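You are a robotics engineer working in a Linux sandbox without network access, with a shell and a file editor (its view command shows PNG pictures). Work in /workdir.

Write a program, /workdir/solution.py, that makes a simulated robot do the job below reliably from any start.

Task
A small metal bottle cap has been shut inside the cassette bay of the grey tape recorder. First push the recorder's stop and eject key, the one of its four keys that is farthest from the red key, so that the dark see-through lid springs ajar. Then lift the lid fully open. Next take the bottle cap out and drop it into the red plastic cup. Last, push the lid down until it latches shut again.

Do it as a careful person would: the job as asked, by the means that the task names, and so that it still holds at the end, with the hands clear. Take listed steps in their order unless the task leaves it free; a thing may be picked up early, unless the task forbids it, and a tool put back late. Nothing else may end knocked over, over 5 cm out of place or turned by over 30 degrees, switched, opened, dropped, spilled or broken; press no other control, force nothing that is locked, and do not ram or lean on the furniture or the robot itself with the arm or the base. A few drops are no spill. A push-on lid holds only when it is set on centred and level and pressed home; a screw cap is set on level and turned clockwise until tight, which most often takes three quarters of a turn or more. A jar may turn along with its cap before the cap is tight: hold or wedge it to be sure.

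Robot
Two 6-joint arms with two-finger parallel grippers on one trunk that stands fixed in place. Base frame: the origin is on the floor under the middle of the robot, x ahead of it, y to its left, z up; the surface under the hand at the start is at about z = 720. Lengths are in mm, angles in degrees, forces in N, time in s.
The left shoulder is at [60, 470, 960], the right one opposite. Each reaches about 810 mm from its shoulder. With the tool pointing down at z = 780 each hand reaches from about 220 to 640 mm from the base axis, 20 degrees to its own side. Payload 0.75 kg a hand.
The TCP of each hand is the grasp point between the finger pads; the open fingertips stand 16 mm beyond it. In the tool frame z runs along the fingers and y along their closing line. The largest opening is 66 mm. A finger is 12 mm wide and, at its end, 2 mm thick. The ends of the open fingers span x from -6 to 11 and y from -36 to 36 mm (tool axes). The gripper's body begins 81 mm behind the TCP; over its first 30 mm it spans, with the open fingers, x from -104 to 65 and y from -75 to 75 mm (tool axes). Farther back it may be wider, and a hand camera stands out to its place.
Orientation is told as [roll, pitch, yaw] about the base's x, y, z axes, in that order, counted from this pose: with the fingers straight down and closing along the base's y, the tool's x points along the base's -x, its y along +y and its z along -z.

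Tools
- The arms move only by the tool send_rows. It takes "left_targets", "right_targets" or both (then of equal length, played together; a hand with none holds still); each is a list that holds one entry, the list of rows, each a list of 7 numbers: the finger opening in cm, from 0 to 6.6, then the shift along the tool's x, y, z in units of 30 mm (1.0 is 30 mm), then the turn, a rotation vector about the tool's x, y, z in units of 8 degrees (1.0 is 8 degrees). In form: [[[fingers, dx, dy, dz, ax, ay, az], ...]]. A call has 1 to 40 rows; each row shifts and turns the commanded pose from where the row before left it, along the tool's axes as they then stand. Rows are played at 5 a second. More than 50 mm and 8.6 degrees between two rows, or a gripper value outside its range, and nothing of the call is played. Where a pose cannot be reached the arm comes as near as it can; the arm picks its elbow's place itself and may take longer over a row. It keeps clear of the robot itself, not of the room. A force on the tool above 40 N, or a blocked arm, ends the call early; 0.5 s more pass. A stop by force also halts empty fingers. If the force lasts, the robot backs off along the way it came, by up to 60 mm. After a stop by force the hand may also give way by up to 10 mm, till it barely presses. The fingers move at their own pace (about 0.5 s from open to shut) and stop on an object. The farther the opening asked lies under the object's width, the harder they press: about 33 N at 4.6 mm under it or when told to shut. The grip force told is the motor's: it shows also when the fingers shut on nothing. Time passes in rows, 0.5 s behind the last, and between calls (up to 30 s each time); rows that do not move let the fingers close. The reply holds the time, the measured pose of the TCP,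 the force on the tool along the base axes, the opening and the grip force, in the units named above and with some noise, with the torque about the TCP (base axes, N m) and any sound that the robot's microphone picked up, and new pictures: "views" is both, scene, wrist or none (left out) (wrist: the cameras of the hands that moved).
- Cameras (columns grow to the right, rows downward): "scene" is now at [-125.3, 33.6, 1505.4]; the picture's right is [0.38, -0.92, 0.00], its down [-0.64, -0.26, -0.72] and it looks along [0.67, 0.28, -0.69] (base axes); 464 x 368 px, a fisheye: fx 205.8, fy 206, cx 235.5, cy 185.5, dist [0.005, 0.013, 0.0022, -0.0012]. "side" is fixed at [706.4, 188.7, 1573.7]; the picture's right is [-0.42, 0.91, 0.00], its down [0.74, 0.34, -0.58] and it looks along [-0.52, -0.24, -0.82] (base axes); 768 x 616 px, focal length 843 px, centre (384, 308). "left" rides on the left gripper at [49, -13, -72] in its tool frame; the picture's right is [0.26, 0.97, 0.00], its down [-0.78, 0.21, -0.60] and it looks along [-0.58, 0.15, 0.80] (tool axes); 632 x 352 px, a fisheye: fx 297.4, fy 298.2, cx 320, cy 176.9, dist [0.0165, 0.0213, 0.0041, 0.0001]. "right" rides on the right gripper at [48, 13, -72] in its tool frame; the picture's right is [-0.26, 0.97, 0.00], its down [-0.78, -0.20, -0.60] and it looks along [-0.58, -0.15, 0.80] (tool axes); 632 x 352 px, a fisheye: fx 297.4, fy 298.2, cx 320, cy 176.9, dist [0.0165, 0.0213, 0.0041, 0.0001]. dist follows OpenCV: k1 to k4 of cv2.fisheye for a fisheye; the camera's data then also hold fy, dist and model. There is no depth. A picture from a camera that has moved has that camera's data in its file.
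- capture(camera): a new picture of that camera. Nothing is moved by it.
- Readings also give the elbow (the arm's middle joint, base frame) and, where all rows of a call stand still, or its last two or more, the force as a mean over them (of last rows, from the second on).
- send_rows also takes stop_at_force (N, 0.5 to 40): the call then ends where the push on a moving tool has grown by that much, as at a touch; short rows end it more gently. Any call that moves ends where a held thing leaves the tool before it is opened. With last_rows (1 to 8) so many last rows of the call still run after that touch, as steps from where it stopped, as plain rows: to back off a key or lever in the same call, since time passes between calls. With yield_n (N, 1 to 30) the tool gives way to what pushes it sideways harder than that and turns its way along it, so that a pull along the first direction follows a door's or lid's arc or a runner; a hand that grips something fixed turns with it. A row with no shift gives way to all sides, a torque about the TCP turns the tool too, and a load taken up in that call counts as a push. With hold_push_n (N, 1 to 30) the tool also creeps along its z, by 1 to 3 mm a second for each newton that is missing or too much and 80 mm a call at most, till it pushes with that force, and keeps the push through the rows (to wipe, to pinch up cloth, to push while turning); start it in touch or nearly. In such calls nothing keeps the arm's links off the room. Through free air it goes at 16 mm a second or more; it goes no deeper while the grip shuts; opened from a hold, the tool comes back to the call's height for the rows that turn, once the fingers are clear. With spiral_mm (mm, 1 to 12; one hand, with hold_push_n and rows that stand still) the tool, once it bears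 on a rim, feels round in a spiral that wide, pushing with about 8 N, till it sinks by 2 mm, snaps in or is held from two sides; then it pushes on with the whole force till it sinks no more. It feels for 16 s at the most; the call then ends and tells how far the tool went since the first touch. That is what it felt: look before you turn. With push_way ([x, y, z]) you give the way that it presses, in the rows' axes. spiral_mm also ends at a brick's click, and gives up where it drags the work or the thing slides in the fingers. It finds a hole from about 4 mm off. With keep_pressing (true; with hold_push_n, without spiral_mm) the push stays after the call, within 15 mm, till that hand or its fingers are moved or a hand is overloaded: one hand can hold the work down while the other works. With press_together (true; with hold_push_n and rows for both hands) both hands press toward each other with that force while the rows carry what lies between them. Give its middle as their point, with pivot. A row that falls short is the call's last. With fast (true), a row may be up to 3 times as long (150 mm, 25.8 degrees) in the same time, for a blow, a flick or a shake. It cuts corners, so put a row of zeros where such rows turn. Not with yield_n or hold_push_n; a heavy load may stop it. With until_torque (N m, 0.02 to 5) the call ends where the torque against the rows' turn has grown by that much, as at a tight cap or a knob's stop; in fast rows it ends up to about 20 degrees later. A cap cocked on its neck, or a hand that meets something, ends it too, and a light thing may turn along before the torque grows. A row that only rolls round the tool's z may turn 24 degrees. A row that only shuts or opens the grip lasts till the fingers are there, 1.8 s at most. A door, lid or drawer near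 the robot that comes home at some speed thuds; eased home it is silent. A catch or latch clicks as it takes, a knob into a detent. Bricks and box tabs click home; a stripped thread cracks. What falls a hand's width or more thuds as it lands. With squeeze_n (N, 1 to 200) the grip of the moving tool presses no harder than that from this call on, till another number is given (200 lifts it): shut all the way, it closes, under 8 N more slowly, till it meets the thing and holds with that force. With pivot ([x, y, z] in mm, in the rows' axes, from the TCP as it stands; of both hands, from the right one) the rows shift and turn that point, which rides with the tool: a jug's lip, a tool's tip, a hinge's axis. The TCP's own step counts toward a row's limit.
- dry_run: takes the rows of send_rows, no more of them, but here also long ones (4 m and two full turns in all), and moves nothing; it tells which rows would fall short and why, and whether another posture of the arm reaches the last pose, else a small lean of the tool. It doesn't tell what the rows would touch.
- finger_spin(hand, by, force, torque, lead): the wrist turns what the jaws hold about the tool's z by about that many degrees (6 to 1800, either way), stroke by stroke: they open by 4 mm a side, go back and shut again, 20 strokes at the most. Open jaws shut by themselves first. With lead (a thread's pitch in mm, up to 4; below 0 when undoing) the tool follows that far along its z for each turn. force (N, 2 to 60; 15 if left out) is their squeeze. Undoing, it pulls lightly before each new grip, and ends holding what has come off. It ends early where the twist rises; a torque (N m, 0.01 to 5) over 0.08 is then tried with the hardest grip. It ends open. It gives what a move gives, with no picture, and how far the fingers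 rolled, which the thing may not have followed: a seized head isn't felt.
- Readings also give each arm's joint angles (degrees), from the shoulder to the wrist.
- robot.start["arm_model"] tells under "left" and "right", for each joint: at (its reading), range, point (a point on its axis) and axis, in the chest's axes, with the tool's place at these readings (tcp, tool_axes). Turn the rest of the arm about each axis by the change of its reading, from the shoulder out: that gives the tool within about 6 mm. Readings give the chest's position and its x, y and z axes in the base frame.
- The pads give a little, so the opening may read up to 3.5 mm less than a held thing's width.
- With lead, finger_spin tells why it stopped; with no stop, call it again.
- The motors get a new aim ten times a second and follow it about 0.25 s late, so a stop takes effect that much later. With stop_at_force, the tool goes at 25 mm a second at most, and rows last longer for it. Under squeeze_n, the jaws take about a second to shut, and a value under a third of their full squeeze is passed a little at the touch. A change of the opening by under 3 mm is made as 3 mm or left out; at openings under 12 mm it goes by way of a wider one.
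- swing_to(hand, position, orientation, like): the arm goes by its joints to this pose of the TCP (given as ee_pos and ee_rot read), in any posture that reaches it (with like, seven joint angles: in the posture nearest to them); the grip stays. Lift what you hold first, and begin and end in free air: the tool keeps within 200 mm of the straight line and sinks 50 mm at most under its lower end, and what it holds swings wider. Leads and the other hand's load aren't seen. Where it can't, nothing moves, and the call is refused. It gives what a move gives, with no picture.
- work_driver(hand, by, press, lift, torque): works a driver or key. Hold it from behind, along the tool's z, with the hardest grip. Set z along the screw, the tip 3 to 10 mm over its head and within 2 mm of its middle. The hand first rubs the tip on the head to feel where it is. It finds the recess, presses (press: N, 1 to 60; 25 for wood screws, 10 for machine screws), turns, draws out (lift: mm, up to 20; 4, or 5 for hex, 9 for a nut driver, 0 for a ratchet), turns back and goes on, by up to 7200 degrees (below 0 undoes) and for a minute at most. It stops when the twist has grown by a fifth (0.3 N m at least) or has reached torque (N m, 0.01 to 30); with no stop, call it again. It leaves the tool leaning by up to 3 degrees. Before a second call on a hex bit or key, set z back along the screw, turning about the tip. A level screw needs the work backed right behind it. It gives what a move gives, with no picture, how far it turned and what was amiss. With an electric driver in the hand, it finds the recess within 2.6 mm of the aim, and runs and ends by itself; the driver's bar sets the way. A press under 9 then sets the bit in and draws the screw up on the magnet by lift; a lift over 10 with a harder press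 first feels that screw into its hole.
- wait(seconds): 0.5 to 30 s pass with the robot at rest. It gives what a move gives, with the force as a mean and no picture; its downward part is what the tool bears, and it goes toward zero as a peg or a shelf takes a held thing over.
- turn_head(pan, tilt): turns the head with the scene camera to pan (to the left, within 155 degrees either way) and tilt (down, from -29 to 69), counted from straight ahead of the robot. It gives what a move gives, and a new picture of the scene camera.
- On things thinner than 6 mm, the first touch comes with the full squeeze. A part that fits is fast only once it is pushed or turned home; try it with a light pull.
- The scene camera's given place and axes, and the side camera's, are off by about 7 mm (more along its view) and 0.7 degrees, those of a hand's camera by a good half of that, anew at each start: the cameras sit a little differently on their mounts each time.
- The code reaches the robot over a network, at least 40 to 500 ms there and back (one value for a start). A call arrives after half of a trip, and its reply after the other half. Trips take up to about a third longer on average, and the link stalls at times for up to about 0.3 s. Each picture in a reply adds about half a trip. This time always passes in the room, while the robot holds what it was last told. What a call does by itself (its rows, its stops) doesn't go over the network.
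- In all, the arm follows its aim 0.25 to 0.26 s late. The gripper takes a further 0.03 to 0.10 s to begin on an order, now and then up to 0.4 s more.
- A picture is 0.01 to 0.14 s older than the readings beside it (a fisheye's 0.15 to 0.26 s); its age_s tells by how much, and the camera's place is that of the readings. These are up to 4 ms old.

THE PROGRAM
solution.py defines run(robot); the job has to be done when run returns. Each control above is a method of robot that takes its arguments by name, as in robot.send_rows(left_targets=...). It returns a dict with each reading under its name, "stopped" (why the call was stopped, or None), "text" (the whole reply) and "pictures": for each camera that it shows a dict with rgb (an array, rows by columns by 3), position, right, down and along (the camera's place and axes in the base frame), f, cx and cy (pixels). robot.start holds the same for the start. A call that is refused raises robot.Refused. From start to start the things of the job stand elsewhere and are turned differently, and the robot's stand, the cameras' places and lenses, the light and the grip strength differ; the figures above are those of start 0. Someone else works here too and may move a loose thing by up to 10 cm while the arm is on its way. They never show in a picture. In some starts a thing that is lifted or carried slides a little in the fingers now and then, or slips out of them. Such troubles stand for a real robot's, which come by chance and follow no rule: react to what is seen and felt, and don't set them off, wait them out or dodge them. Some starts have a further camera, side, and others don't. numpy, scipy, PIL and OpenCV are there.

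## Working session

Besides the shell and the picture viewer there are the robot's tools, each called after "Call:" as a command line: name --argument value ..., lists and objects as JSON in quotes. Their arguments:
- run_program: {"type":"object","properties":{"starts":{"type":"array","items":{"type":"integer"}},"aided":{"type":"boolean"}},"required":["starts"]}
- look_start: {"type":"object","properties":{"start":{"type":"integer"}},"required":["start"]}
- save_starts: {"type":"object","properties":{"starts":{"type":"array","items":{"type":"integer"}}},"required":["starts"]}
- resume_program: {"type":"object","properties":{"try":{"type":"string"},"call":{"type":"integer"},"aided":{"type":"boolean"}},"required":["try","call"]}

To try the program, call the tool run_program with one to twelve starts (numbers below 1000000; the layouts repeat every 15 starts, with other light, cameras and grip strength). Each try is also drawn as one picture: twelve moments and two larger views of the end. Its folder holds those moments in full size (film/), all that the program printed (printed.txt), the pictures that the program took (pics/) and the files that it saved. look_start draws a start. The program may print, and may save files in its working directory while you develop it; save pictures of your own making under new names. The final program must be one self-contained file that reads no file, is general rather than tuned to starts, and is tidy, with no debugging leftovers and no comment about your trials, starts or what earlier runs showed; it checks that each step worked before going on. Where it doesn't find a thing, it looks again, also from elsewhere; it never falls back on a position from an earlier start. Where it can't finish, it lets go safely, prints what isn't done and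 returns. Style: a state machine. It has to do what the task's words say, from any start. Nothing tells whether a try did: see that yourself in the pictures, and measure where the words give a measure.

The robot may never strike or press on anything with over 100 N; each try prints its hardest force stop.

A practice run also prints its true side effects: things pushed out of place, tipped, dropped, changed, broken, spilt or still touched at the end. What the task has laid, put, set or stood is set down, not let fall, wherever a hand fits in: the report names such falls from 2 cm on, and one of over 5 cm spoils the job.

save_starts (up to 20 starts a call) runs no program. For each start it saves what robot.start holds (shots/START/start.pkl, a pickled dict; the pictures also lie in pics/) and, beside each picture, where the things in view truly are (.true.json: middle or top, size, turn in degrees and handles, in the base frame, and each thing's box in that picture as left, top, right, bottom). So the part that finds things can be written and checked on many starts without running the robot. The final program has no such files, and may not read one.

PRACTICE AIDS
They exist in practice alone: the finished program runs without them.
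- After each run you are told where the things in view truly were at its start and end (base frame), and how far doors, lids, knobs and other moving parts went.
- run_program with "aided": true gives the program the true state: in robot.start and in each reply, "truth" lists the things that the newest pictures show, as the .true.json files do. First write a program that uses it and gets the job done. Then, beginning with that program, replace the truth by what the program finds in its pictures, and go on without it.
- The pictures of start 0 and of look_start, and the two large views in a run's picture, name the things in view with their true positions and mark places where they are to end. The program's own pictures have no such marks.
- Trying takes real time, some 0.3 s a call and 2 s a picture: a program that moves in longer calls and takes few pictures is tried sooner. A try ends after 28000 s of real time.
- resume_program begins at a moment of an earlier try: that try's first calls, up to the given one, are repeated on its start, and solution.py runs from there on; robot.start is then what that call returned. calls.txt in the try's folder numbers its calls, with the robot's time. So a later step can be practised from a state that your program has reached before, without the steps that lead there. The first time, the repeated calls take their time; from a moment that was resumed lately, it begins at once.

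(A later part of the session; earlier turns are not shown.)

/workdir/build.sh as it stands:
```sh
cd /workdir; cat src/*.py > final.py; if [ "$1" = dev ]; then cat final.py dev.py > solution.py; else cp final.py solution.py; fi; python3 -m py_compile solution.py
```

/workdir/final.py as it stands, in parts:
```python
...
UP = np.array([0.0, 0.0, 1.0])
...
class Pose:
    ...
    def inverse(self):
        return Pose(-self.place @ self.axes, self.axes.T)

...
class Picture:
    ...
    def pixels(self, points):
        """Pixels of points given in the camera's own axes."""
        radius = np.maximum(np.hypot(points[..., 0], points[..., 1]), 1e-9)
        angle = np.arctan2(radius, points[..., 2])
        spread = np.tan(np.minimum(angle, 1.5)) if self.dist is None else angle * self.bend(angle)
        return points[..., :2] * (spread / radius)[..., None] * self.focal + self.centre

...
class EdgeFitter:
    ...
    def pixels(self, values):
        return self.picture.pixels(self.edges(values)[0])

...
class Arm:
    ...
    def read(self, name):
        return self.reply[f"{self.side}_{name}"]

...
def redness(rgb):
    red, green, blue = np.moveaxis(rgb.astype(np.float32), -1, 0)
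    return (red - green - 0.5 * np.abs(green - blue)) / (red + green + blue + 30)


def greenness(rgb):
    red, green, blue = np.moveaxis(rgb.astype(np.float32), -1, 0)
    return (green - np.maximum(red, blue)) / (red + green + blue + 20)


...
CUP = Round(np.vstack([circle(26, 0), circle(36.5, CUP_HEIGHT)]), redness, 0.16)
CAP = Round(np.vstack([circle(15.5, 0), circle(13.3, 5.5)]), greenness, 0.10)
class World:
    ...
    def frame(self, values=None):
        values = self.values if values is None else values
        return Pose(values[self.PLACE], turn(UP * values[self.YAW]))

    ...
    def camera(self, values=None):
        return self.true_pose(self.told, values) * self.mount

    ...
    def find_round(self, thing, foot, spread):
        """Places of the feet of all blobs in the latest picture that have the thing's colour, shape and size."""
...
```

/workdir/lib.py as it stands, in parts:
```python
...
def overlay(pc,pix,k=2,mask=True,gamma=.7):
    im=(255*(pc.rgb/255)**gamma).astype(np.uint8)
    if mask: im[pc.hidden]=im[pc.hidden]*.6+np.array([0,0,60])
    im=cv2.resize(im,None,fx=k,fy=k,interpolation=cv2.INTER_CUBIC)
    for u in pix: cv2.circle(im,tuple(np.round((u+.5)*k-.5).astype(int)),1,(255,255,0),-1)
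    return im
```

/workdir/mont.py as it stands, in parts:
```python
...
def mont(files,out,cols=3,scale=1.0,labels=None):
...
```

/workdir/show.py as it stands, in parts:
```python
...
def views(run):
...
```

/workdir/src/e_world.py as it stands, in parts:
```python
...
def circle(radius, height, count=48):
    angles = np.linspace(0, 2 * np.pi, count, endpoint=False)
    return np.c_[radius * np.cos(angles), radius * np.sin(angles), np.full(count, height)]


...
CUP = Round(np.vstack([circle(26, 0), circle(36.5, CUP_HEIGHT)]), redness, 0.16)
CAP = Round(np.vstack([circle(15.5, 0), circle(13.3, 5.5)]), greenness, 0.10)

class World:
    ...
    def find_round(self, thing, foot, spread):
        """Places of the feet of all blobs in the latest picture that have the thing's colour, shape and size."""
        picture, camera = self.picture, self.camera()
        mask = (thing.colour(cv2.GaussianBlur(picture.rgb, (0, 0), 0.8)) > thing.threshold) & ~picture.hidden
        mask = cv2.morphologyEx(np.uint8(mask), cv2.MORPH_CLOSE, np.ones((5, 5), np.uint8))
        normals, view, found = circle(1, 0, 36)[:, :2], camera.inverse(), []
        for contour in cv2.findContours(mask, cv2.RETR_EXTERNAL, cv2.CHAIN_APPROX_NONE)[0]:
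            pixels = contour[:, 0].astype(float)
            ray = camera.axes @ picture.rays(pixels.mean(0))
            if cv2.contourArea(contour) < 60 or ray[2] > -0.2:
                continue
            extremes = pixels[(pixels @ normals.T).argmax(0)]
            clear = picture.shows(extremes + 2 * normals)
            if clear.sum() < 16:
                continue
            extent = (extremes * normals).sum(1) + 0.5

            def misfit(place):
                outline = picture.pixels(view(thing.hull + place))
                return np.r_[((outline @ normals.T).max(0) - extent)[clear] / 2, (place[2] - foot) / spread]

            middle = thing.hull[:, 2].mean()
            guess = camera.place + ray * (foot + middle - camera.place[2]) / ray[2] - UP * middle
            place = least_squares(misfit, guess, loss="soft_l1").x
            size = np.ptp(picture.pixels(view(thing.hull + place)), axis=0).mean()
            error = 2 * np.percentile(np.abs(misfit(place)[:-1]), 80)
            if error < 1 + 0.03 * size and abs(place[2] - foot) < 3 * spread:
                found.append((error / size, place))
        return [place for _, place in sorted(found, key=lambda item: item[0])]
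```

```bash
cd /workdir && cat src/g_job.py dev.py lib.py show.py
```

```text
# ---------------------------------------------------------------- the job

class Retry(Exception):
    """A step did not go as it should; the hand backs off and the scene is looked at anew."""


class Job:
    SURVEYS = [(380, -130), (330, 0), (380, -300), (480, -130), (260, -200), (400, -450)]
    CAP_OPENING = 42.0

    def __init__(self, robot):
        self.robot, self.arm = robot, Arm(robot, "right")
        self.world = World(robot, self.arm)
        self.cup = None

    def go(self, *poses, **options):
        return self.arm.move(*map(self.world.told_pose, poses), **options)

    def travel(self, pose):
        return self.arm.travel(self.world.told_pose(pose))

    def hand(self):
        return self.world.true_pose(self.arm.pose)

    def watch(self):
        self.world.capture()
        if not self.world.track():
            raise Retry("the recorder is not where it was")

    def approach(self, target, heights):
        """Come down toward a target in stages, correcting the aim from a picture at each."""
        for height in heights:
            self.go(target().shifted(UP * height), step=np.clip(height / 5, 3, 20), hold=2)
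            self.watch()

    def lid_pose(self, angle, radius, above):
        point = Recorder.lid_pose(angle)([radius, 0, above])
        return self.world.frame() * hand_at(point, 10 + 0.45 * angle)

    def prepare(self):
        Arm(self.robot, "left").move(hand_at([330, 330, 1090]))
        self.arm.swing(hand_at([*self.SURVEYS[0], 1000]))
        self.arm.grip(66)
        self.world.calibrate()
        return self.find_recorder

    def find_recorder(self):
        world = self.world
        for place in self.SURVEYS:
            self.arm.travel(hand_at([*place, 1000]))
            world.capture()
            if world.search():
                break
        for tip, yaw in (([-70, -10, 180], 0), ([-20, 10, 130], 15)):
            self.go(world.frame() * hand_at(tip, yaw=yaw), hold=2)
            self.watch()
            for cup in world.find_round(CUP, world.table, 12)[:1]:
                self.cup = cup
        return self.press_key

    def press_key(self):
        world = self.world
        toward = azimuth_of(world.frame()(Recorder.EJECT_KEY) - self.arm.shoulder) + 10

        def target():
            return hand_at(world.frame()(Recorder.EJECT_KEY) + heading(toward) * 4 + UP * 2, 24, toward, toward)

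        self.approach(target, [75])
        self.arm.grip(0)
        self.approach(target, [40, 15])
        for depth in (5, 9, 13, 17):
            self.go(target().shifted(UP * -depth), step=3, free=False)
            if "click" in self.arm.heard:
                break
        self.go(target().shifted(UP * 70), step=10)
        return self.open_lid

    def open_lid(self):
        world = self.world
        self.arm.opening = 62
        self.go(world.frame() * hand_at([0, 0, 120]), hold=2)
        world.capture()
        world.track_lid([0, 12], 2)

        def target():
            return self.lid_pose(world.lid, 84.2, 6.5)

        self.approach(target, [55, 28, 12])
        self.go(target(), step=3)
        self.arm.grip(0, squeeze=8)
        self.go(*[self.lid_pose(angle, 84.2, 6.5) for angle in np.linspace(world.lid, 101, 22)[1:]], step=8, free=False)
        self.arm.grip(62)
        self.go(self.hand().shifted(UP * 45 - 20 * self.hand().axes[:, 2]), step=10)
        return self.take_cap

    def take_cap(self):
        world = self.world
        self.arm.opening = self.CAP_OPENING
        self.travel(world.frame() * hand_at([20, -25, 125], 15, 100, 110))
        self.arm.send([], hold=2)
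        world.capture()
        world.track_lid([99, 85, 70, 50, 30, 12], 5)
        floor = world.values[2] + Recorder.BAY_FLOOR
        foot = world.find_round(CAP, floor, 1)[0]
        room, lean, yaw = plan_grasp(world, foot, self.CAP_OPENING)
        print("plan", room, lean, yaw, world.frame().inverse()(foot))
        self.go(grasp_pose(foot, lean, yaw).shifted(UP * 100 - 10 * heading(90)))
        for height in (60, 32, 14):
            self.go(grasp_pose(foot, lean, yaw).shifted(UP * height), step=np.clip(height / 5, 3, 20), hold=2)
            self.watch()
            foot = world.find_round(CAP, world.values[2] + Recorder.BAY_FLOOR, 1)[0]
            print("cap", world.frame().inverse()(foot))
        self.go(grasp_pose(foot, lean, yaw).shifted(UP * -3), step=3, free=False)
        world.capture()
        self.arm.grip(0, squeeze=15)
        world.capture()
        self.go(grasp_pose(foot, lean, yaw).shifted(UP * 45), step=5, free=False)
        world.capture()
        self.go(world.frame() * hand_at([20, -10, 130], 20, 120, yaw), step=12)
        world.capture()
        return self.drop_cap

    def drop_cap(self):
        world = self.world

        def over_cup(height):
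            tip = self.cup + UP * (CUP_HEIGHT + height)
            toward = azimuth_of(tip - self.arm.shoulder)
            for lean in range(20, 71, 5):
                pose = hand_at(tip, lean, toward, toward + 150)
                if self.arm.reaches(world.told_pose(pose).shifted(heading(toward) * 15)):
                    return pose
            raise OutOfReach

        self.travel(over_cup(110))
        for height in (90, 55, 25):
            self.go(over_cup(height), step=8, hold=2)
            world.capture()
            self.cup = world.find_round(CUP, world.table, 8)[0]
            print("cup", self.cup)
        self.go(over_cup(10), step=5)
        self.arm.grip(44)
        self.go(over_cup(60), step=10, hold=2)
        world.capture()
        print("in cup", world.find_round(CAP, world.table + 3, 8))
        self.go(over_cup(110))
        return self.close_lid

    def close_lid(self):
        world = self.world
        self.arm.opening = 66
        self.travel(world.frame() * hand_at([20, -25, 150], 10, 90, 90))
        self.arm.send([], hold=2)
        self.watch()
        self.arm.opening = 0
        behind = self.lid_pose(world.lid, 68, 30)
        self.travel(behind.shifted(UP * 70))
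        self.go(behind, step=10, hold=2)
        world.capture()
        self.go(*[self.lid_pose(angle, 68, 4) for angle in np.linspace(world.lid, 14, 20)], step=8, free=False, hold=2)
        world.capture()
        for depth in (0, 5, 10, 15, 20, 26):
            self.go(self.lid_pose(0, 68, 4 - depth), step=3, free=False)
            if "click" in self.arm.heard:
                break
        self.go(world.frame() * hand_at([0, 0, 120]), step=10)
        self.arm.grip(66)
        world.capture()
        world.track_lid([0, 12], 2)
        return None

    def run(self):
        state = self.prepare
        while state:
            state = state()


def run(robot):
    Job(robot).run()


# ================= development harness (not part of the final program)
import pickle, time, traceback
np.set_printoptions(suppress=True, linewidth=220, precision=1)
LOG = []
class Spy:
    def __init__(s, robot): s._r = robot; s.start = robot.start; s.Refused = robot.Refused; s.n = 0; s.last = robot.start
    def __getattr__(s, name):
        f = getattr(s._r, name)
        def call(**k):
            r = f(**k); s.n += 1; LOG.append(dict(call=name, n=s.n, args=k, r=r)); s.last = r
            return r
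        return call
def _truth(r):
    o = ''
    for t in r.get('truth') or []:
        if t['name'] == 'cassette lid': o += ' LID %s' % t.get('now')
        if t['name'] in ('bottle cap', 'plastic cup', 'tape recorder'): o += ' %s %s' % (t['name'][-3:], [int(v) for v in t['centre']])
    return o
_follow = Arm.follow
def follow(s, path, free=True, hold=1):
    d = _follow(s, path, free, hold); aim = s.forward(path[-1])[0]
    print('  #%d t%.0f %s move' % (s.robot.n, s.reply['t'], s.side[0]), aim.place, 'err', s.pose.place - aim.place, 'w', s.width, s.heard, s.reply['stopped'] or '', '' if d else 'SHORT')
    return d
Arm.follow = follow
_grip = Arm.grip
def grip(s, *a, **k):
    p = s.pose.place; d = _grip(s, *a, **k); print('  #%d grip' % s.robot.n, a, k, 'w', s.width, 'F', s.read('finger_force'), 'moved', s.pose.place - p, s.heard); return d
Arm.grip = grip
_capture = World.capture
def capture(s, *a, **k):
    _capture(s, *a, **k); LOG[-1]['world'] = dict(values=s.values.copy(), cov=s.covariance.copy(), mount=(s.mount.place, s.mount.axes), told=(s.told.place, s.told.axes), width=s.arm.width, side=s.arm.side)
    print('  #%d look' % s.robot.n, _truth(s.robot.last))
World.capture = capture
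_adopt = World.adopt
def adopt(s, fit):
    ok = _adopt(s, fit); LOG[-1]['fit'] = dict(values=fit.values.copy(), ok=ok, q=fit.quality)
    print('     fit', ok, fit.values, 'n', fit.seen, 'q %.2f' % fit.quality); return ok
World.adopt = adopt
def _named(name):
    f = getattr(Job, name)
    def g(s, *a): print('==', name); return f(s, *a)
    g.__name__ = name; setattr(Job, name, g)
for _n in ('prepare', 'find_recorder', 'press_key', 'open_lid', 'take_cap', 'drop_cap', 'close_lid'):
    if hasattr(Job, _n): _named(_n)
_run = run
def run(robot):
    LOG.append(dict(call='start', n=0, r=robot.start))
    try: _run(Spy(robot))
    except Exception: print(traceback.format_exc()[-900:])
    finally:
        pickle.dump(LOG, open('log.pkl', 'wb'))
import glob,pickle
exec(''.join(open(f).read() for f in sorted(glob.glob('/workdir/src/*.py'))))
from cam import start
from xarm import rot_of
from mont import mont
np.set_printoptions(suppress=True,linewidth=200,precision=2)
def overlay(pc,pix,k=2,mask=True,gamma=.7):
    im=(255*(pc.rgb/255)**gamma).astype(np.uint8)
    if mask: im[pc.hidden]=im[pc.hidden]*.6+np.array([0,0,60])
    im=cv2.resize(im,None,fx=k,fy=k,interpolation=cv2.INTER_CUBIC)
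    for u in pix: cv2.circle(im,tuple(np.round((u+.5)*k-.5).astype(int)),1,(255,255,0),-1)
    return im
from lib import *
import sys
class Fake:
    def __init__(s,st): s.start=st
    def capture(s,camera): return s.r
def views(run):
    L=pickle.load(open(f'/workdir/runs/{run}/log.pkl','rb')); rb=Fake(L[0]['r']); Ws={}
    for e in L:
        if 'world' in e:
            w=e['world']; side=w['side']
            if side not in Ws: Ws[side]=World(rb,Arm(rb,side))
            W=Ws[side]; W.values=w['values'].copy(); W.covariance=w['cov'].copy(); W.mount=Pose(*w['mount']); W.told=Pose(*w['told'])
            W.picture=Picture(e['r']['pictures'][side]); W.picture.hidden=Fingers.mask(W.picture,W.mount,w['width'])
            yield e,W
if __name__=='__main__':
    run=sys.argv[1]; sel=[int(x) for x in sys.argv[2].split(',')] if len(sys.argv)>2 and sys.argv[2]!='all' else None; k=float(sys.argv[3]) if len(sys.argv)>3 else 1; cols=int(sys.argv[4]) if len(sys.argv)>4 else 3
    ims=[];lab=[]
    for e,W in views(run):
        if sel and e['n'] not in sel: continue
        v=e['fit']['values'] if 'fit' in e else W.values
        ims.append(overlay(W.picture,W.fitter(v,W.covariance).outline(v)[1][::1 if k>1.2 else 2] if 'fit' in e else [],k,mask=False)); lab.append(str(e['n']))
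    mont(ims,'/workdir/v/a.png',cols,labels=lab)
```

```bash
cd /workdir && ls runs && tail -30 runs/009_start3/printed.txt && cat shots/3/*.true.json 2>/dev/null | head -5; ls shots/3 shots/3/pics; python3 -c "
import json,glob
for f in sorted(glob.glob('/workdir/shots/3/pics/*.true.json'))[:1]:
    for t in json.load(open(f)): print(t)
"
```

```text
002_start0
003_start1
004_start3
005_start3
006_start1
007_start3
008_start0
008_start1
008_start3
009_start3
  #33 t66 r move [ 517.3 -162.   912.4] err [-0.4 -0.8  2.1] w 41.0   
  #35 look  LID 99.8 cap [508, -130, 757] cup [435, 133, 770] der [490, -130, 746]
     fit True [ 495.  -132.9  771.2    0.    99.7    4.5   -6.7    0.2    0.    -1.6    1.1] n 294 q 0.69
plan -0.8380181086087349 25 135 [ 18.   -0.2 -17. ]
  #36 t72 r move [ 511.2 -139.1  870.6] err [ 0.6 -0.6  0.8] w 41.0   
  #37 t74 r move [ 511.2 -129.1  830.6] err [ 1.3 -0.3 -0.2] w 41.0   
  #38 look  LID 99.8 cap [508, -130, 757] cup [435, 133, 770] der [490, -130, 746]
     fit True [ 495.  -132.8  771.2    0.3   99.7    7.8   -5.7   -1.7    0.6   -1.4    1.4] n 220 q 0.66
cap [ 18.5  -0.5 -15.7]
  #39 t77 r move [ 508.4 -130.1  805.7] err [ 0.3 -0.1 -0.2] w 41.0   
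  #40 look  LID 99.8 cap [508, -130, 757] cup [435, 133, 770] der [490, -130, 746]
     fit True [ 495.  -132.8  771.2    0.3   99.6    8.3   -5.6   -1.9    0.7   -1.3    1.4] n 243 q 0.64
Traceback (most recent call last):
  File "solution.py", line 979, in run
    try: _run(Spy(robot))
         ~~~~^^^^^^^^^^^^
  File "solution.py", line 929, in run
    Job(robot).run()
    ~~~~~~~~~~~~~~^^
  File "solution.py", line 925, in run
    state = state()
  File "solution.py", line 972, in g
    def g(s, *a): print('==', name); return f(s, *a)
                                            ~^^^^^^^
  File "solution.py", line 861, in take_cap
    foot = world.find_round(CAP, world.values[2] + Recorder.BAY_FLOOR, 1)[0]
           ~~~~~~~~~~~~~~~~~~~~~~~~~~~~~~~~~~~~~~~~~~~~~~~~~~~~~~~~~~~~~~^^^
IndexError: list index out of range

                                                                                                                                                                                                                                                                                                                                                                                                                                                                                                                                                                                                                                                                                                                                                                                                                                                                                                                                                                                                                                                                                                                                                                                                                                                                                                                                                                                                                                                                                                                                                            .
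shots/3:
pics
start.pkl

shots/3/pics:
000_left.json
000_left.png
000_left.true.json
000_right.json
000_right.png
000_right.true.json
000_scene.json
000_scene.png
000_scene.true.json
000_side.json
000_side.png
000_side.true.json
time_s
things
```

```bash
cd /workdir && cat > t13.py <<'E'
from show import *
ims=[];lab=[]
for e,W in views('009_start3'):
    if e['n'] not in (35,38,40): continue
    W.values=e['fit']['values']
    tr=[t for t in e['r']['truth'] if t['name']=='bottle cap'][0]; print(tr)
    floor=W.values[2]-18
    f=W.find_round(CAP,floor,6)
    print(e['n'],[W.frame().inverse()(p) for p in f])
    pix=W.picture.pixels(W.camera().inverse()(CAP.hull+W.frame()([18.2,-.3,-18])))
    im=overlay(W.picture,pix,4,mask=False)
    c=pix.mean(0)*4; x0=int(max(0,c[0]-350)); y0=int(max(0,c[1]-300))
    ims.append(im[y0:y0+600,x0:x0+700]); lab.append(str(e['n']))
    m=(greenness(cv2.GaussianBlur(W.picture.rgb,(0,0),.8))*800).clip(0,255).astype(np.uint8)
    m=cv2.resize(np.dstack([m]*3),None,fx=4,fy=4)
    ims.append(m[y0:y0+600,x0:x0+700]); lab.append('g')
mont(ims,'v/a.png',2,labels=lab)
E
python3 t13.py
```

```text
{'name': 'bottle cap', 'centre': [508.0, -130.0, 757.0], 'size': [31.0, 31.0, 6.0], 'yaw': 90.0, 'tilt': 0, 'foot_top_z': [754.0, 760.0]}
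35 [array([18.73, -4.65, -6.85])]
{'name': 'bottle cap', 'centre': [508.0, -130.0, 757.0], 'size': [31.0, 31.0, 6.0], 'yaw': 90.0, 'tilt': 0, 'foot_top_z': [754.0, 760.0]}
38 [array([ 19.75,  -1.97, -13.2 ])]
{'name': 'bottle cap', 'centre': [508.0, -130.0, 757.0], 'size': [31.0, 31.0, 6.0], 'yaw': 90.0, 'tilt': 0, 'foot_top_z': [754.0, 760.0]}
40 [array([ 20.17,  -2.25, -13.92])]
```

View /workdir/v/a.png

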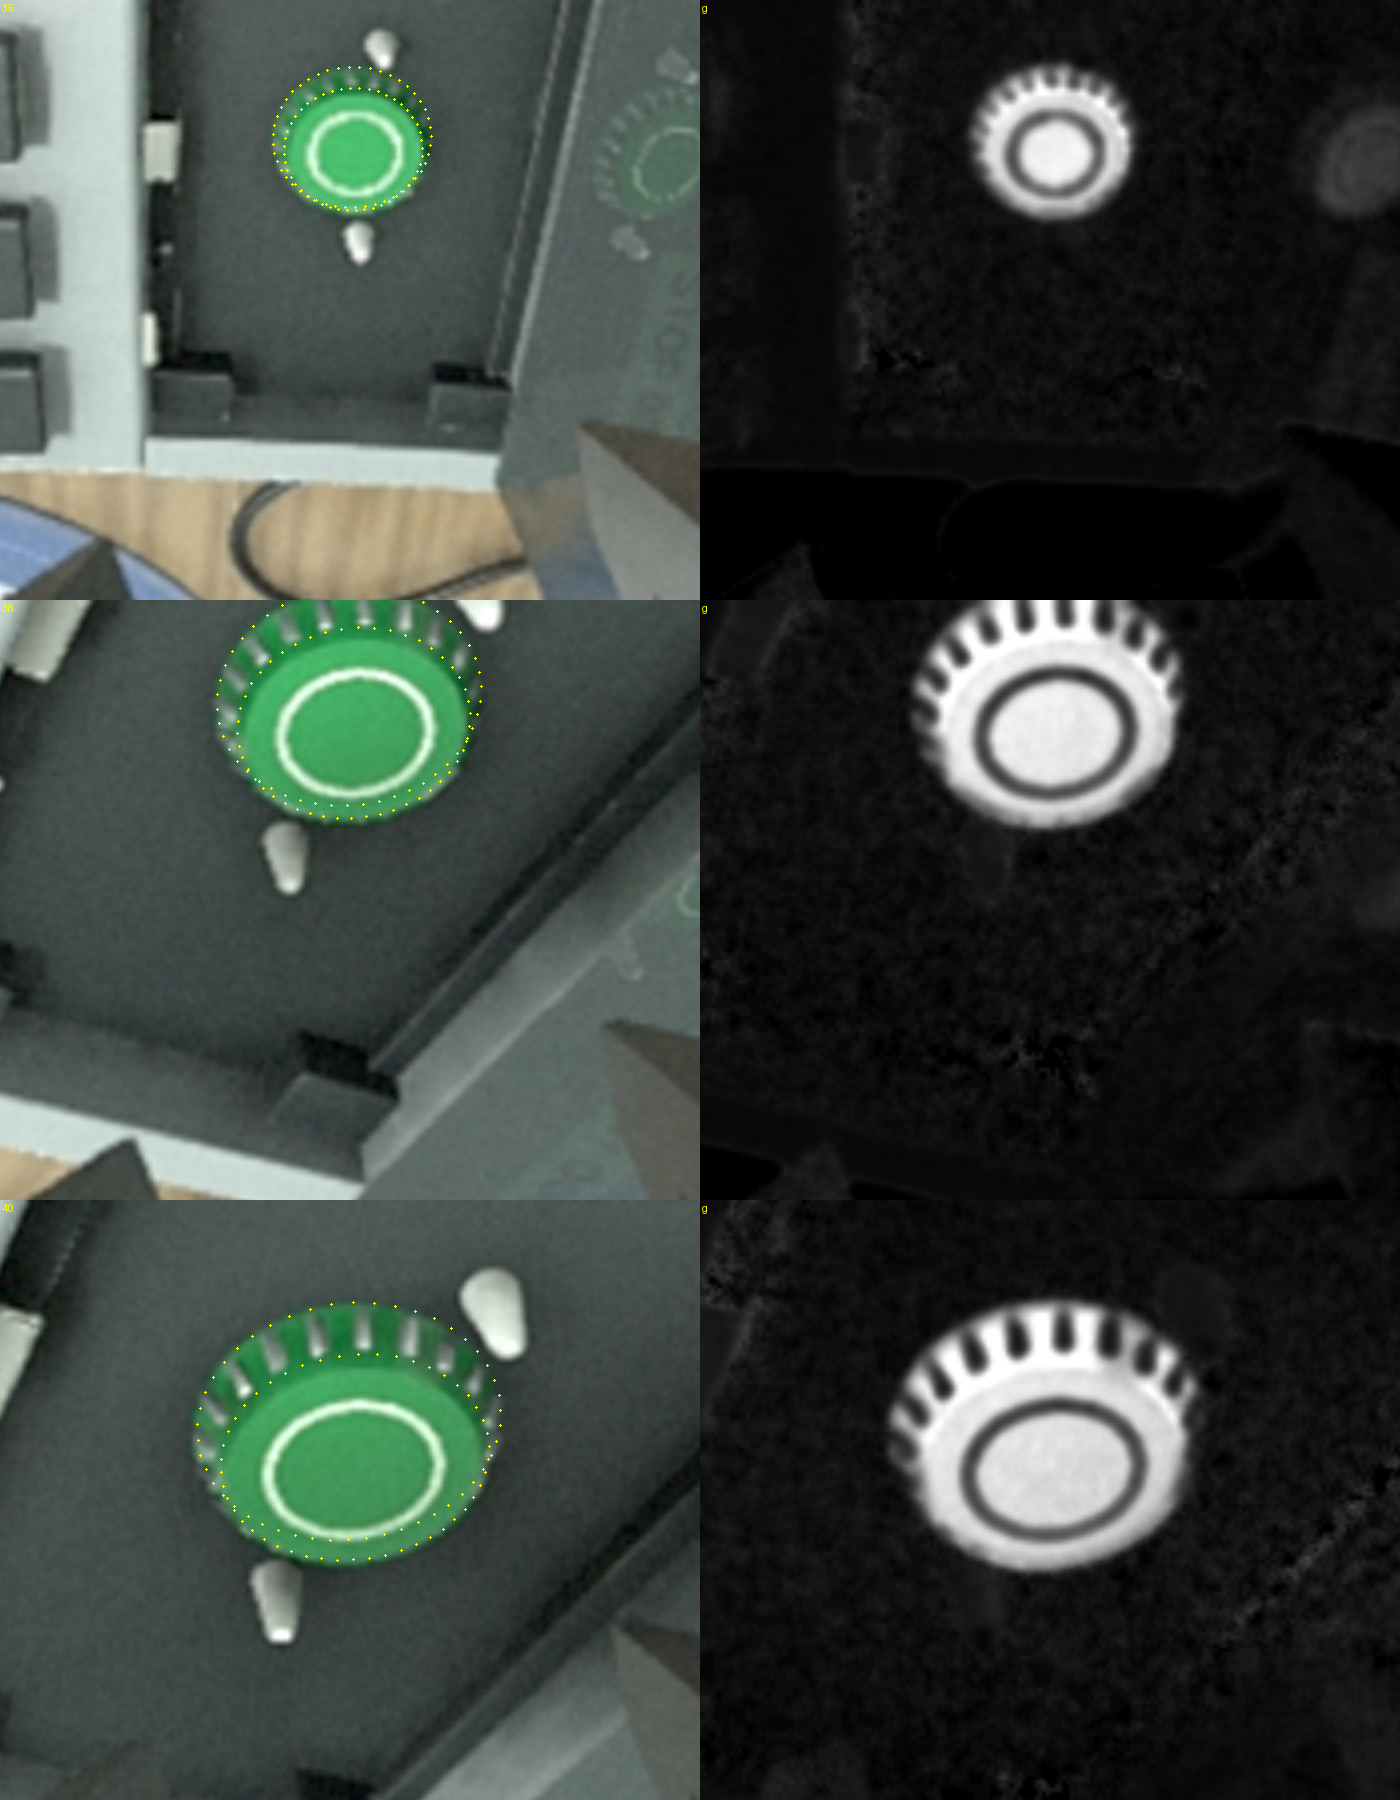

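```bash
cd /workdir && python3 - <<'E'
import re
p='src/e_world.py'; s=open(p).read()
s=s.replace("circle(13.3, 5.5)]), greenness, 0.10)","circle(13.4, 6)]), greenness, 0.10)")
s=s.replace("extent = (extremes * normals).sum(1) + 0.5","extent = (extremes * normals).sum(1) - 0.3")
open(p,'w').write(s)
p='src/g_job.py'; s=open(p).read()
s=s.replace("world.find_round(CAP, floor, 1)[0]","world.find_round(CAP, floor, 2)[0]").replace("Recorder.BAY_FLOOR, 1)[0]","Recorder.BAY_FLOOR, 2)[0]")
open(p,'w').write(s)
E
python3 t13.py; sh build.sh dev; tail -5 runs/009_start3/calls.txt
```

```text
{'name': 'bottle cap', 'centre': [508.0, -130.0, 757.0], 'size': [31.0, 31.0, 6.0], 'yaw': 90.0, 'tilt': 0, 'foot_top_z': [754.0, 760.0]}
35 [array([ 18.09,  -0.82, -15.6 ])]
{'name': 'bottle cap', 'centre': [508.0, -130.0, 757.0], 'size': [31.0, 31.0, 6.0], 'yaw': 90.0, 'tilt': 0, 'foot_top_z': [754.0, 760.0]}
38 [array([ 18.58,  -0.57, -16.62])]
{'name': 'bottle cap', 'centre': [508.0, -130.0, 757.0], 'size': [31.0, 31.0, 6.0], 'yaw': 90.0, 'tilt': 0, 'foot_top_z': [754.0, 760.0]}
40 [array([ 18.87,  -0.52, -17.02])]
36 72.4 s send_rows
37 74.2 s send_rows
38 74.4 s capture
39 77.1 s send_rows
40 77.2 s capture
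```

Call:
run_program --starts '[3]' --aided true

```text
start 3: the program ran to its end; ended at 94 s after 50 calls; force stops 0; side effects: crown cap is still touched; picture: runs/010_start3/film.png
truly, at the start (base frame, mm): tape stop and eject button middle [582.0, -79.0, 777.0], slid to -0.0 (shut 0.0, open 4.0); cassette lid middle [516.0, -130.0, 775.0], turned to -0.0 degrees (shut 0.0, open 100.0); plastic cup middle [435.0, 133.0, 770.0], turned -88.0 degrees; lid middle [370.0, 220.0, 930.0], turned 90.0 degrees; water bottle middle [370.0, 220.0, 826.0], turned 90.0 degrees; recorder plug middle [360.0, -10.0, 754.0], turned 90.0 degrees; tape recorder middle [490.0, -130.0, 746.0], turned 90.0 degrees; recorder cord middle [476.0, 2.0, 733.0]; tape play button middle [582.0, -147.0, 777.0], slid to -0.0 (shut 0.0, open 4.0); tape record button middle [582.0, -181.0, 777.0], slid to -0.0 (shut 0.0, open 4.0); tape rewind button middle [582.0, -113.0, 777.0], slid to -0.0 (shut 0.0, open 4.0); headphones middle [516.0, -385.0, 758.0], turned -90.0 degrees; flight case plug middle [360.0, -500.0, 754.0], turned 90.0 degrees; record cleaning mat middle [650.0, 135.0, 721.0], turned 90.0 degrees
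truly, at the end (base frame, mm): tape stop and eject button middle [582.0, -79.0, 777.0], slid to -0.0 (shut 0.0, open 4.0); cassette lid middle [461.0, -130.0, 820.0], turned to 100.0 degrees (shut 0.0, open 100.0); bottle cap middle [511.0, -146.0, 908.0], turned 76.0 degrees; plastic cup middle [435.0, 133.0, 770.0], turned -88.0 degrees; tape play button middle [582.0, -147.0, 777.0], slid to -0.0 (shut 0.0, open 4.0); tape rewind button middle [582.0, -113.0, 777.0], slid to -0.0 (shut 0.0, open 4.0); tape record button middle [582.0, -181.0, 777.0], slid to -0.0 (shut 0.0, open 4.0); tape recorder middle [490.0, -130.0, 746.0], turned 90.0 degrees; lid middle [370.0, 220.0, 930.0], turned 90.0 degrees; recorder cord middle [476.0, 2.0, 733.0]; recorder plug middle [360.0, -10.0, 754.0], turned 90.0 degrees; headphones middle [516.0, -385.0, 758.0], turned -90.0 degrees; cassette middle [715.0, -250.0, 725.0], turned 107.0 degrees; cassette middle [740.0, -110.0, 725.0], turned 81.0 degrees; water bottle middle [370.0, 220.0, 826.0], turned 90.0 degrees; record cleaning mat middle [650.0, 135.0, 721.0], turned 90.0 degrees
truly, parts that move: tape stop and eject button slides from 0 (shut) to 4 (open) mm: -0 at the start, -0 to 4 on the way, -0 at the end; cassette lid turns from 0 (shut) to 100 (open) degrees: -0 at the start, -0 to 100 on the way, 100 at the end; tape play button slides from 0 (shut) to 4 (open) mm: -0 at the start, -0 to -0 on the way, -0 at the end; tape record button slides from 0 (shut) to 4 (open) mm: -0 at the start, -0 to -0 on the way, -0 at the end; tape rewind button slides from 0 (shut) to 4 (open) mm: -0 at the start, -0 to -0 on the way, -0 at the end
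0 cap [508, -130, 757] cup [435, 133, 770] der [490, -130, 746]
     fit True [ 495.1 -132.9  771.3    0.1   99.9    4.7   -6.4    0.4   -0.    -1.6    1.2] n 295 q 0.69
plan -0.8203713694167348 25 135 [ 17.8  -0.  -17.4]
  #36 t74 r move [ 510.9 -139.1  870. ] err [ 0.5 -0.4  1.5] w 41.0   
  #37 t76 r move [ 510.9 -129.1  830. ] err [ 0.9 -0.5 -0.3] w 41.0   
  #38 look  LID 100.0 cap [508, -130, 757] cup [435, 133, 770] der [490, -130, 746]
     fit True [ 495.1 -132.7  771.3    0.4  100.     7.7   -5.7   -1.3    0.4   -1.5    1.4] n 220 q 0.66
cap [ 18.2  -0.3 -17.3]
  #39 t78 r move [ 508.2 -129.9  803.8] err [ 0.1  0.1 -0.3] w 41.0   
  #40 look  LID 100.0 cap [508, -130, 757] cup [435, 133, 770] der [490, -130, 746]
     fit True [ 495.  -132.8  771.3    0.4   99.9    8.1   -5.5   -1.9    0.7   -1.4    1.4] n 243 q 0.64
cap [ 18.8  -0.4 -17.2]
  #41 t82 r move [ 508.3 -130.2  786.5] err [2.  1.1 1.6] w 41.0   
  #42 look  LID 100.0 cap [508, -130, 757] cup [435, 133, 770] der [490, -130, 746]
     fit True [ 495.  -132.8  771.3    0.4   99.9    8.3   -5.5   -2.3    0.7   -1.5    1.4] n 220 q 0.65
cap [ 18.7  -0.1 -17.8]
  #43 t84 r move [ 508.1 -129.8  769.3] err [-0.6 -0.5  3.7] w 40.7   
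  #44 look  LID 100.0 cap [508, -130, 757] cup [435, 133, 770] der [490, -130, 746]
  #45 grip (0,) {'squeeze': 15} w 28.5 F 16.4 moved [ 0.8  1.1 -0.1] 
  #46 look  LID 100.0 cap [510, -131, 763] cup [435, 133, 770] der [490, -130, 746]
  #47 t91 r move [ 508.1 -129.8  817.3] err [-1.3  0.4 -0.9] w 28.5   
  #48 look  LID 100.0 cap [509, -132, 807] cup [435, 133, 770] der [490, -130, 746]
  #49 t94 r move [ 509.6 -141.8  918.6] err [-2.1 -1.6 -1.8] w 28.5   
  #50 look  LID 100.0 cap [511, -146, 908] cup [435, 133, 770] der [490, -130, 746]
== drop_cap
Traceback (most recent call last):
  File "solution.py", line 979, in run
    try: _run(Spy(robot))
         ~~~~^^^^^^^^^^^^
  File "solution.py", line 929, in run
    Job(robot).run()
    ~~~~~~~~~~~~~~^^
  File "solution.py", line 925, in run
    state = state()
  File "solution.py", line 972, in g
    def g(s, *a): print('==', name); return f(s, *a)
                                            ~^^^^^^^
  File "solution.py", line 885, in drop_cap
    self.travel(over_cup(110))
                ~~~~~~~~^^^^^
  File "solution.py", line 877, in over_cup
    tip = self.cup + UP * (CUP_HEIGHT + height)
          ~~~~~~~~~^~~~~~~~~~~~~~~~~~~~~~~~~~~~
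TypeError: unsupported operand type(s) for +: 'NoneType' and 'float'
```

```bash
cd /workdir && head -24 runs/010_start3/printed.txt; python3 show.py 010_start3 6,8,10,42,44,46,48,50 1 3; grep -n look runs/010_start3/printed.txt | head -8
```

```text
== prepare
  #1 t3 l move [ 330.  330. 1106.] err [-1.5  2.2  4.3] w 66.1   
  #3 grip (66,) {} w 66.1 F 0.1 moved [ 0.6  0.4 -0.1] 
  #4 look  LID -0.0 cup [435, 133, 770] der [490, -130, 746]
== find_recorder
  #5 t7 r move [ 380. -130. 1016.] err [ 0.  -0.4  0.8] w 66.1   
  #6 look  LID -0.0 cup [435, 133, 770] der [490, -130, 746]
     fit True [ 494.8 -136.4  771.2   -3.1   -0.5   -0.9    1.4    2.1    0.3   -0.6   -1.4] n 515 q 0.62
  #7 t12 r move [ 425.2 -144.   965.1] err [0.6 0.3 0.1] w 66.1   
  #8 look  LID -0.0 cup [435, 133, 770] der [490, -130, 746]
     fit True [ 494.9 -135.7  771.3   -2.7   -0.6   -0.9    0.3    1.6   -0.    -0.7   -1. ] n 406 q 0.65
  #9 t15 r move [ 476.4 -125.1  915.6] err [-1.2 -0.7  0.5] w 66.1   
  #10 look  LID -0.0 cup [435, 133, 770] der [490, -130, 746]
     fit True [ 495.  -134.6  771.3   -1.8   -0.7   -0.4   -1.8    0.8   -0.3   -0.9   -0. ] n 381 q 0.66
== press_key
  #11 t19 r move [587.2 -86.5 871.1] err [-0.6  0.2 -1. ] w 66.1   
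  #12 look  LID -0.0 cup [435, 133, 770] der [490, -130, 746]
     fit True [ 495.1 -133.   771.3    0.1   -0.7   -0.    -5.5    2.    -0.3   -1.3    1.3] n 54 q 0.76
  #13 grip (0,) {} w 0.0 F 25.5 moved [1.3 0.7 0.5] 
  #14 t23 r move [585.3 -78.2 834.9] err [-0.1 -0.3 -2. ] w 0.0   
  #15 look  LID -0.0 cup [435, 133, 770] der [490, -130, 746]
     fit True [ 495.1 -133.   771.3    0.1   -0.7   -0.7   -5.7    1.5   -0.1   -1.8    1.4] n 121 q 0.72
  #16 t27 r move [585.9 -77.9 810.4] err [0.8 0.8 1.6] w 0.0   
  #17 look  LID -0.0 cup [435, 133, 770] der [490, -130, 746]
4:  #4 look  LID -0.0 cup [435, 133, 770] der [490, -130, 746]
7:  #6 look  LID -0.0 cup [435, 133, 770] der [490, -130, 746]
10:  #8 look  LID -0.0 cup [435, 133, 770] der [490, -130, 746]
13:  #10 look  LID -0.0 cup [435, 133, 770] der [490, -130, 746]
17:  #12 look  LID -0.0 cup [435, 133, 770] der [490, -130, 746]
21:  #15 look  LID -0.0 cup [435, 133, 770] der [490, -130, 746]
24:  #17 look  LID -0.0 cup [435, 133, 770] der [490, -130, 746]
30:  #21 look  LID 12.2 cup [435, 133, 770] der [490, -130, 746]
```

View /workdir/v/a.png

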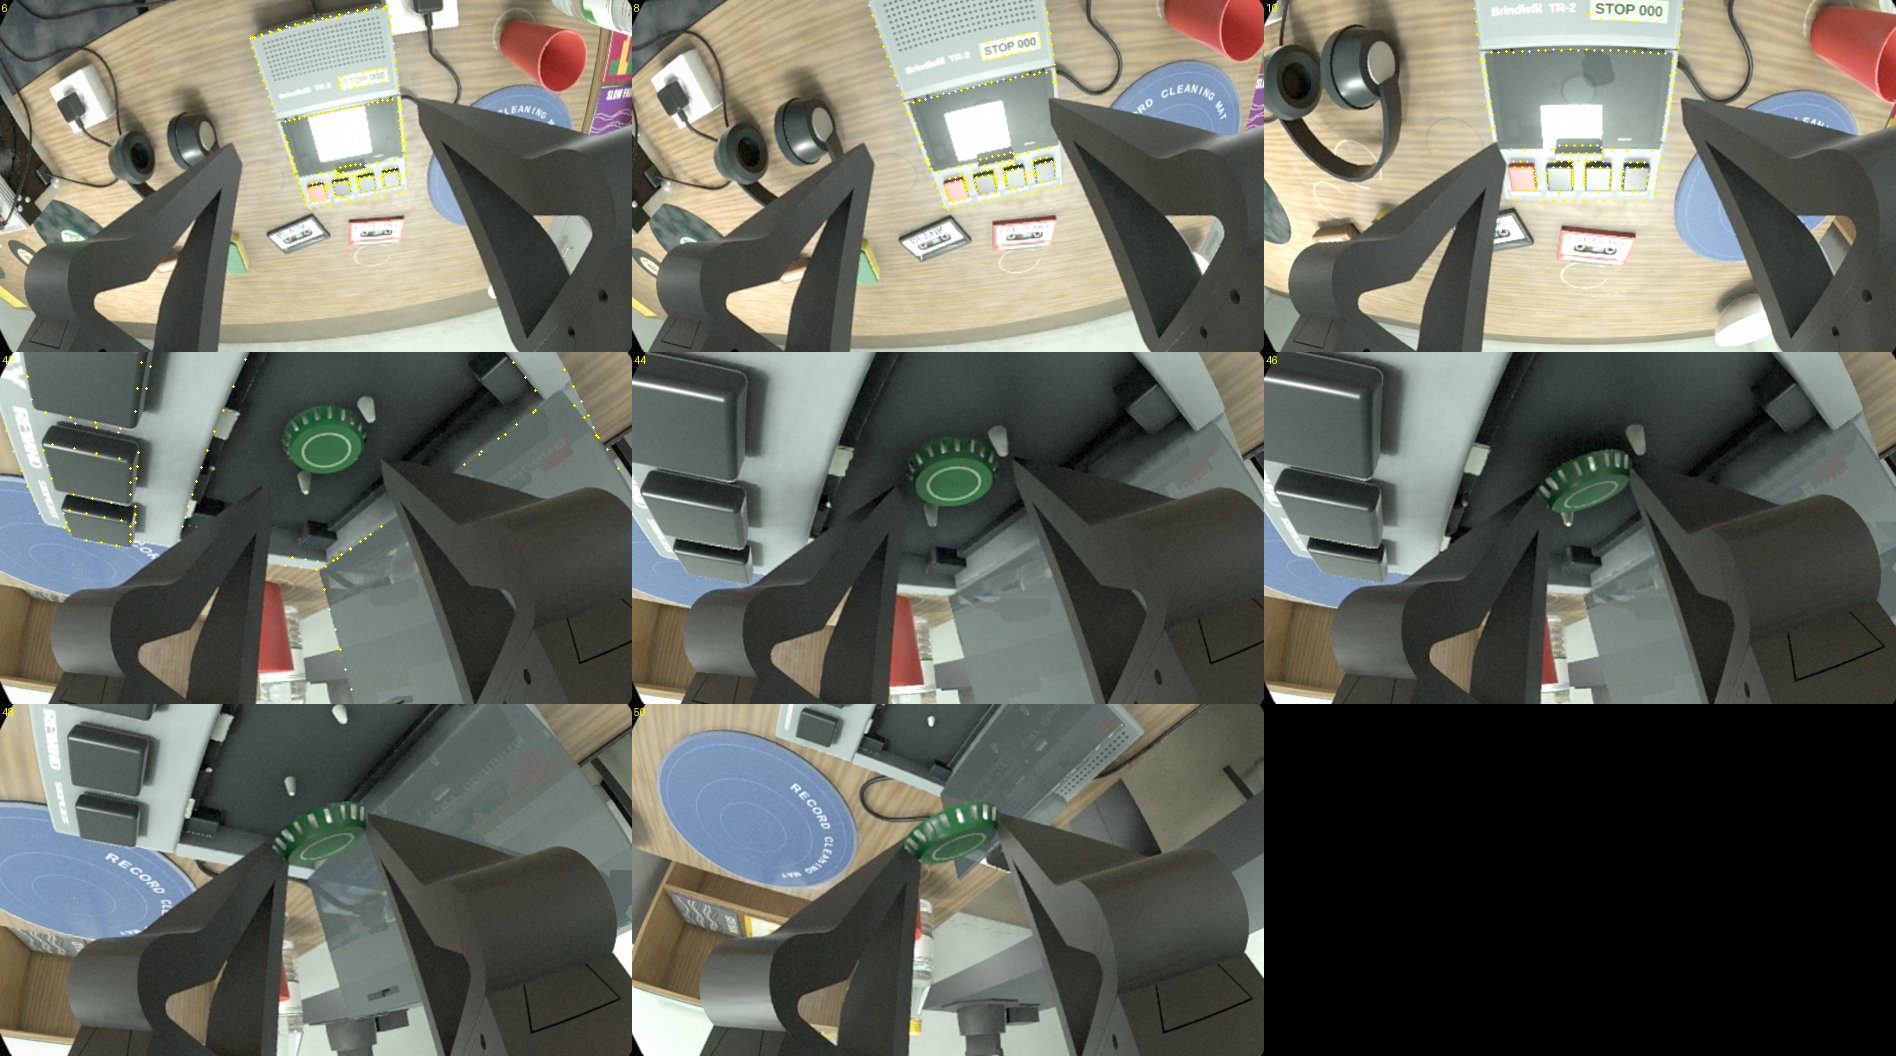

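```bash
cd /workdir && cat > t14.py <<'E'
from show import *
ims=[];lab=[]
for e,W in views('010_start3'):
    if e['n'] in (44,46,48,50): print([t for t in e['r']['truth'] if t['name']=='bottle cap'][0])
    if e['n'] not in (6,8,10): continue
    W.values=e['fit']['values']
    tr=[t for t in e['r']['truth'] if t['name']=='plastic cup'][0]; print(tr)
    f=W.find_round(CUP,W.table,12); print(e['n'],f)
    c=W.frame()(np.array(tr['centre'])-[490,-130,772]-UP*50)
    pix=W.picture.pixels(W.camera().inverse()(CUP.hull+c))
    im=overlay(W.picture,pix,4,mask=False)
    ims.append(im[:500,-700:]); lab.append(str(e['n']))
    m=(redness(cv2.GaussianBlur(W.picture.rgb,(0,0),.8))*800).clip(0,255).astype(np.uint8)
    m=cv2.resize(np.dstack([m]*3),None,fx=4,fy=4)
    ims.append(m[:500,-700:]); lab.append('g')
mont(ims,'v/a.png',2,labels=lab)
E
python3 t14.py
```

```text
{'name': 'plastic cup', 'centre': [435.0, 133.0, 770.0], 'size': [74.0, 72.0, 100.0], 'yaw': -88.0, 'tilt': 0, 'foot_top_z': [720.0, 820.0]}
6 [array([452.15, 129.33, 719.82])]
{'name': 'plastic cup', 'centre': [435.0, 133.0, 770.0], 'size': [74.0, 72.0, 100.0], 'yaw': -88.0, 'tilt': 0, 'foot_top_z': [720.0, 820.0]}
8 []
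{'name': 'plastic cup', 'centre': [435.0, 133.0, 770.0], 'size': [74.0, 72.0, 100.0], 'yaw': -88.0, 'tilt': 0, 'foot_top_z': [720.0, 820.0]}
10 []
{'name': 'bottle cap', 'centre': [508.0, -130.0, 757.0], 'size': [31.0, 31.0, 6.0], 'yaw': 90.0, 'tilt': 0, 'foot_top_z': [754.0, 760.0]}
{'name': 'bottle cap', 'centre': [510.0, -131.0, 763.0], 'size': [31.0, 31.0, 6.0], 'yaw': 76.0, 'tilt': 22, 'foot_top_z': [754.0, 772.0]}
{'name': 'bottle cap', 'centre': [509.0, -132.0, 807.0], 'size': [31.0, 31.0, 6.0], 'yaw': 76.0, 'tilt': 21, 'foot_top_z': [798.0, 815.0]}
{'name': 'bottle cap', 'centre': [511.0, -146.0, 908.0], 'size': [31.0, 31.0, 6.0], 'yaw': 76.0, 'tilt': 29, 'foot_top_z': [898.0, 918.0]}
```

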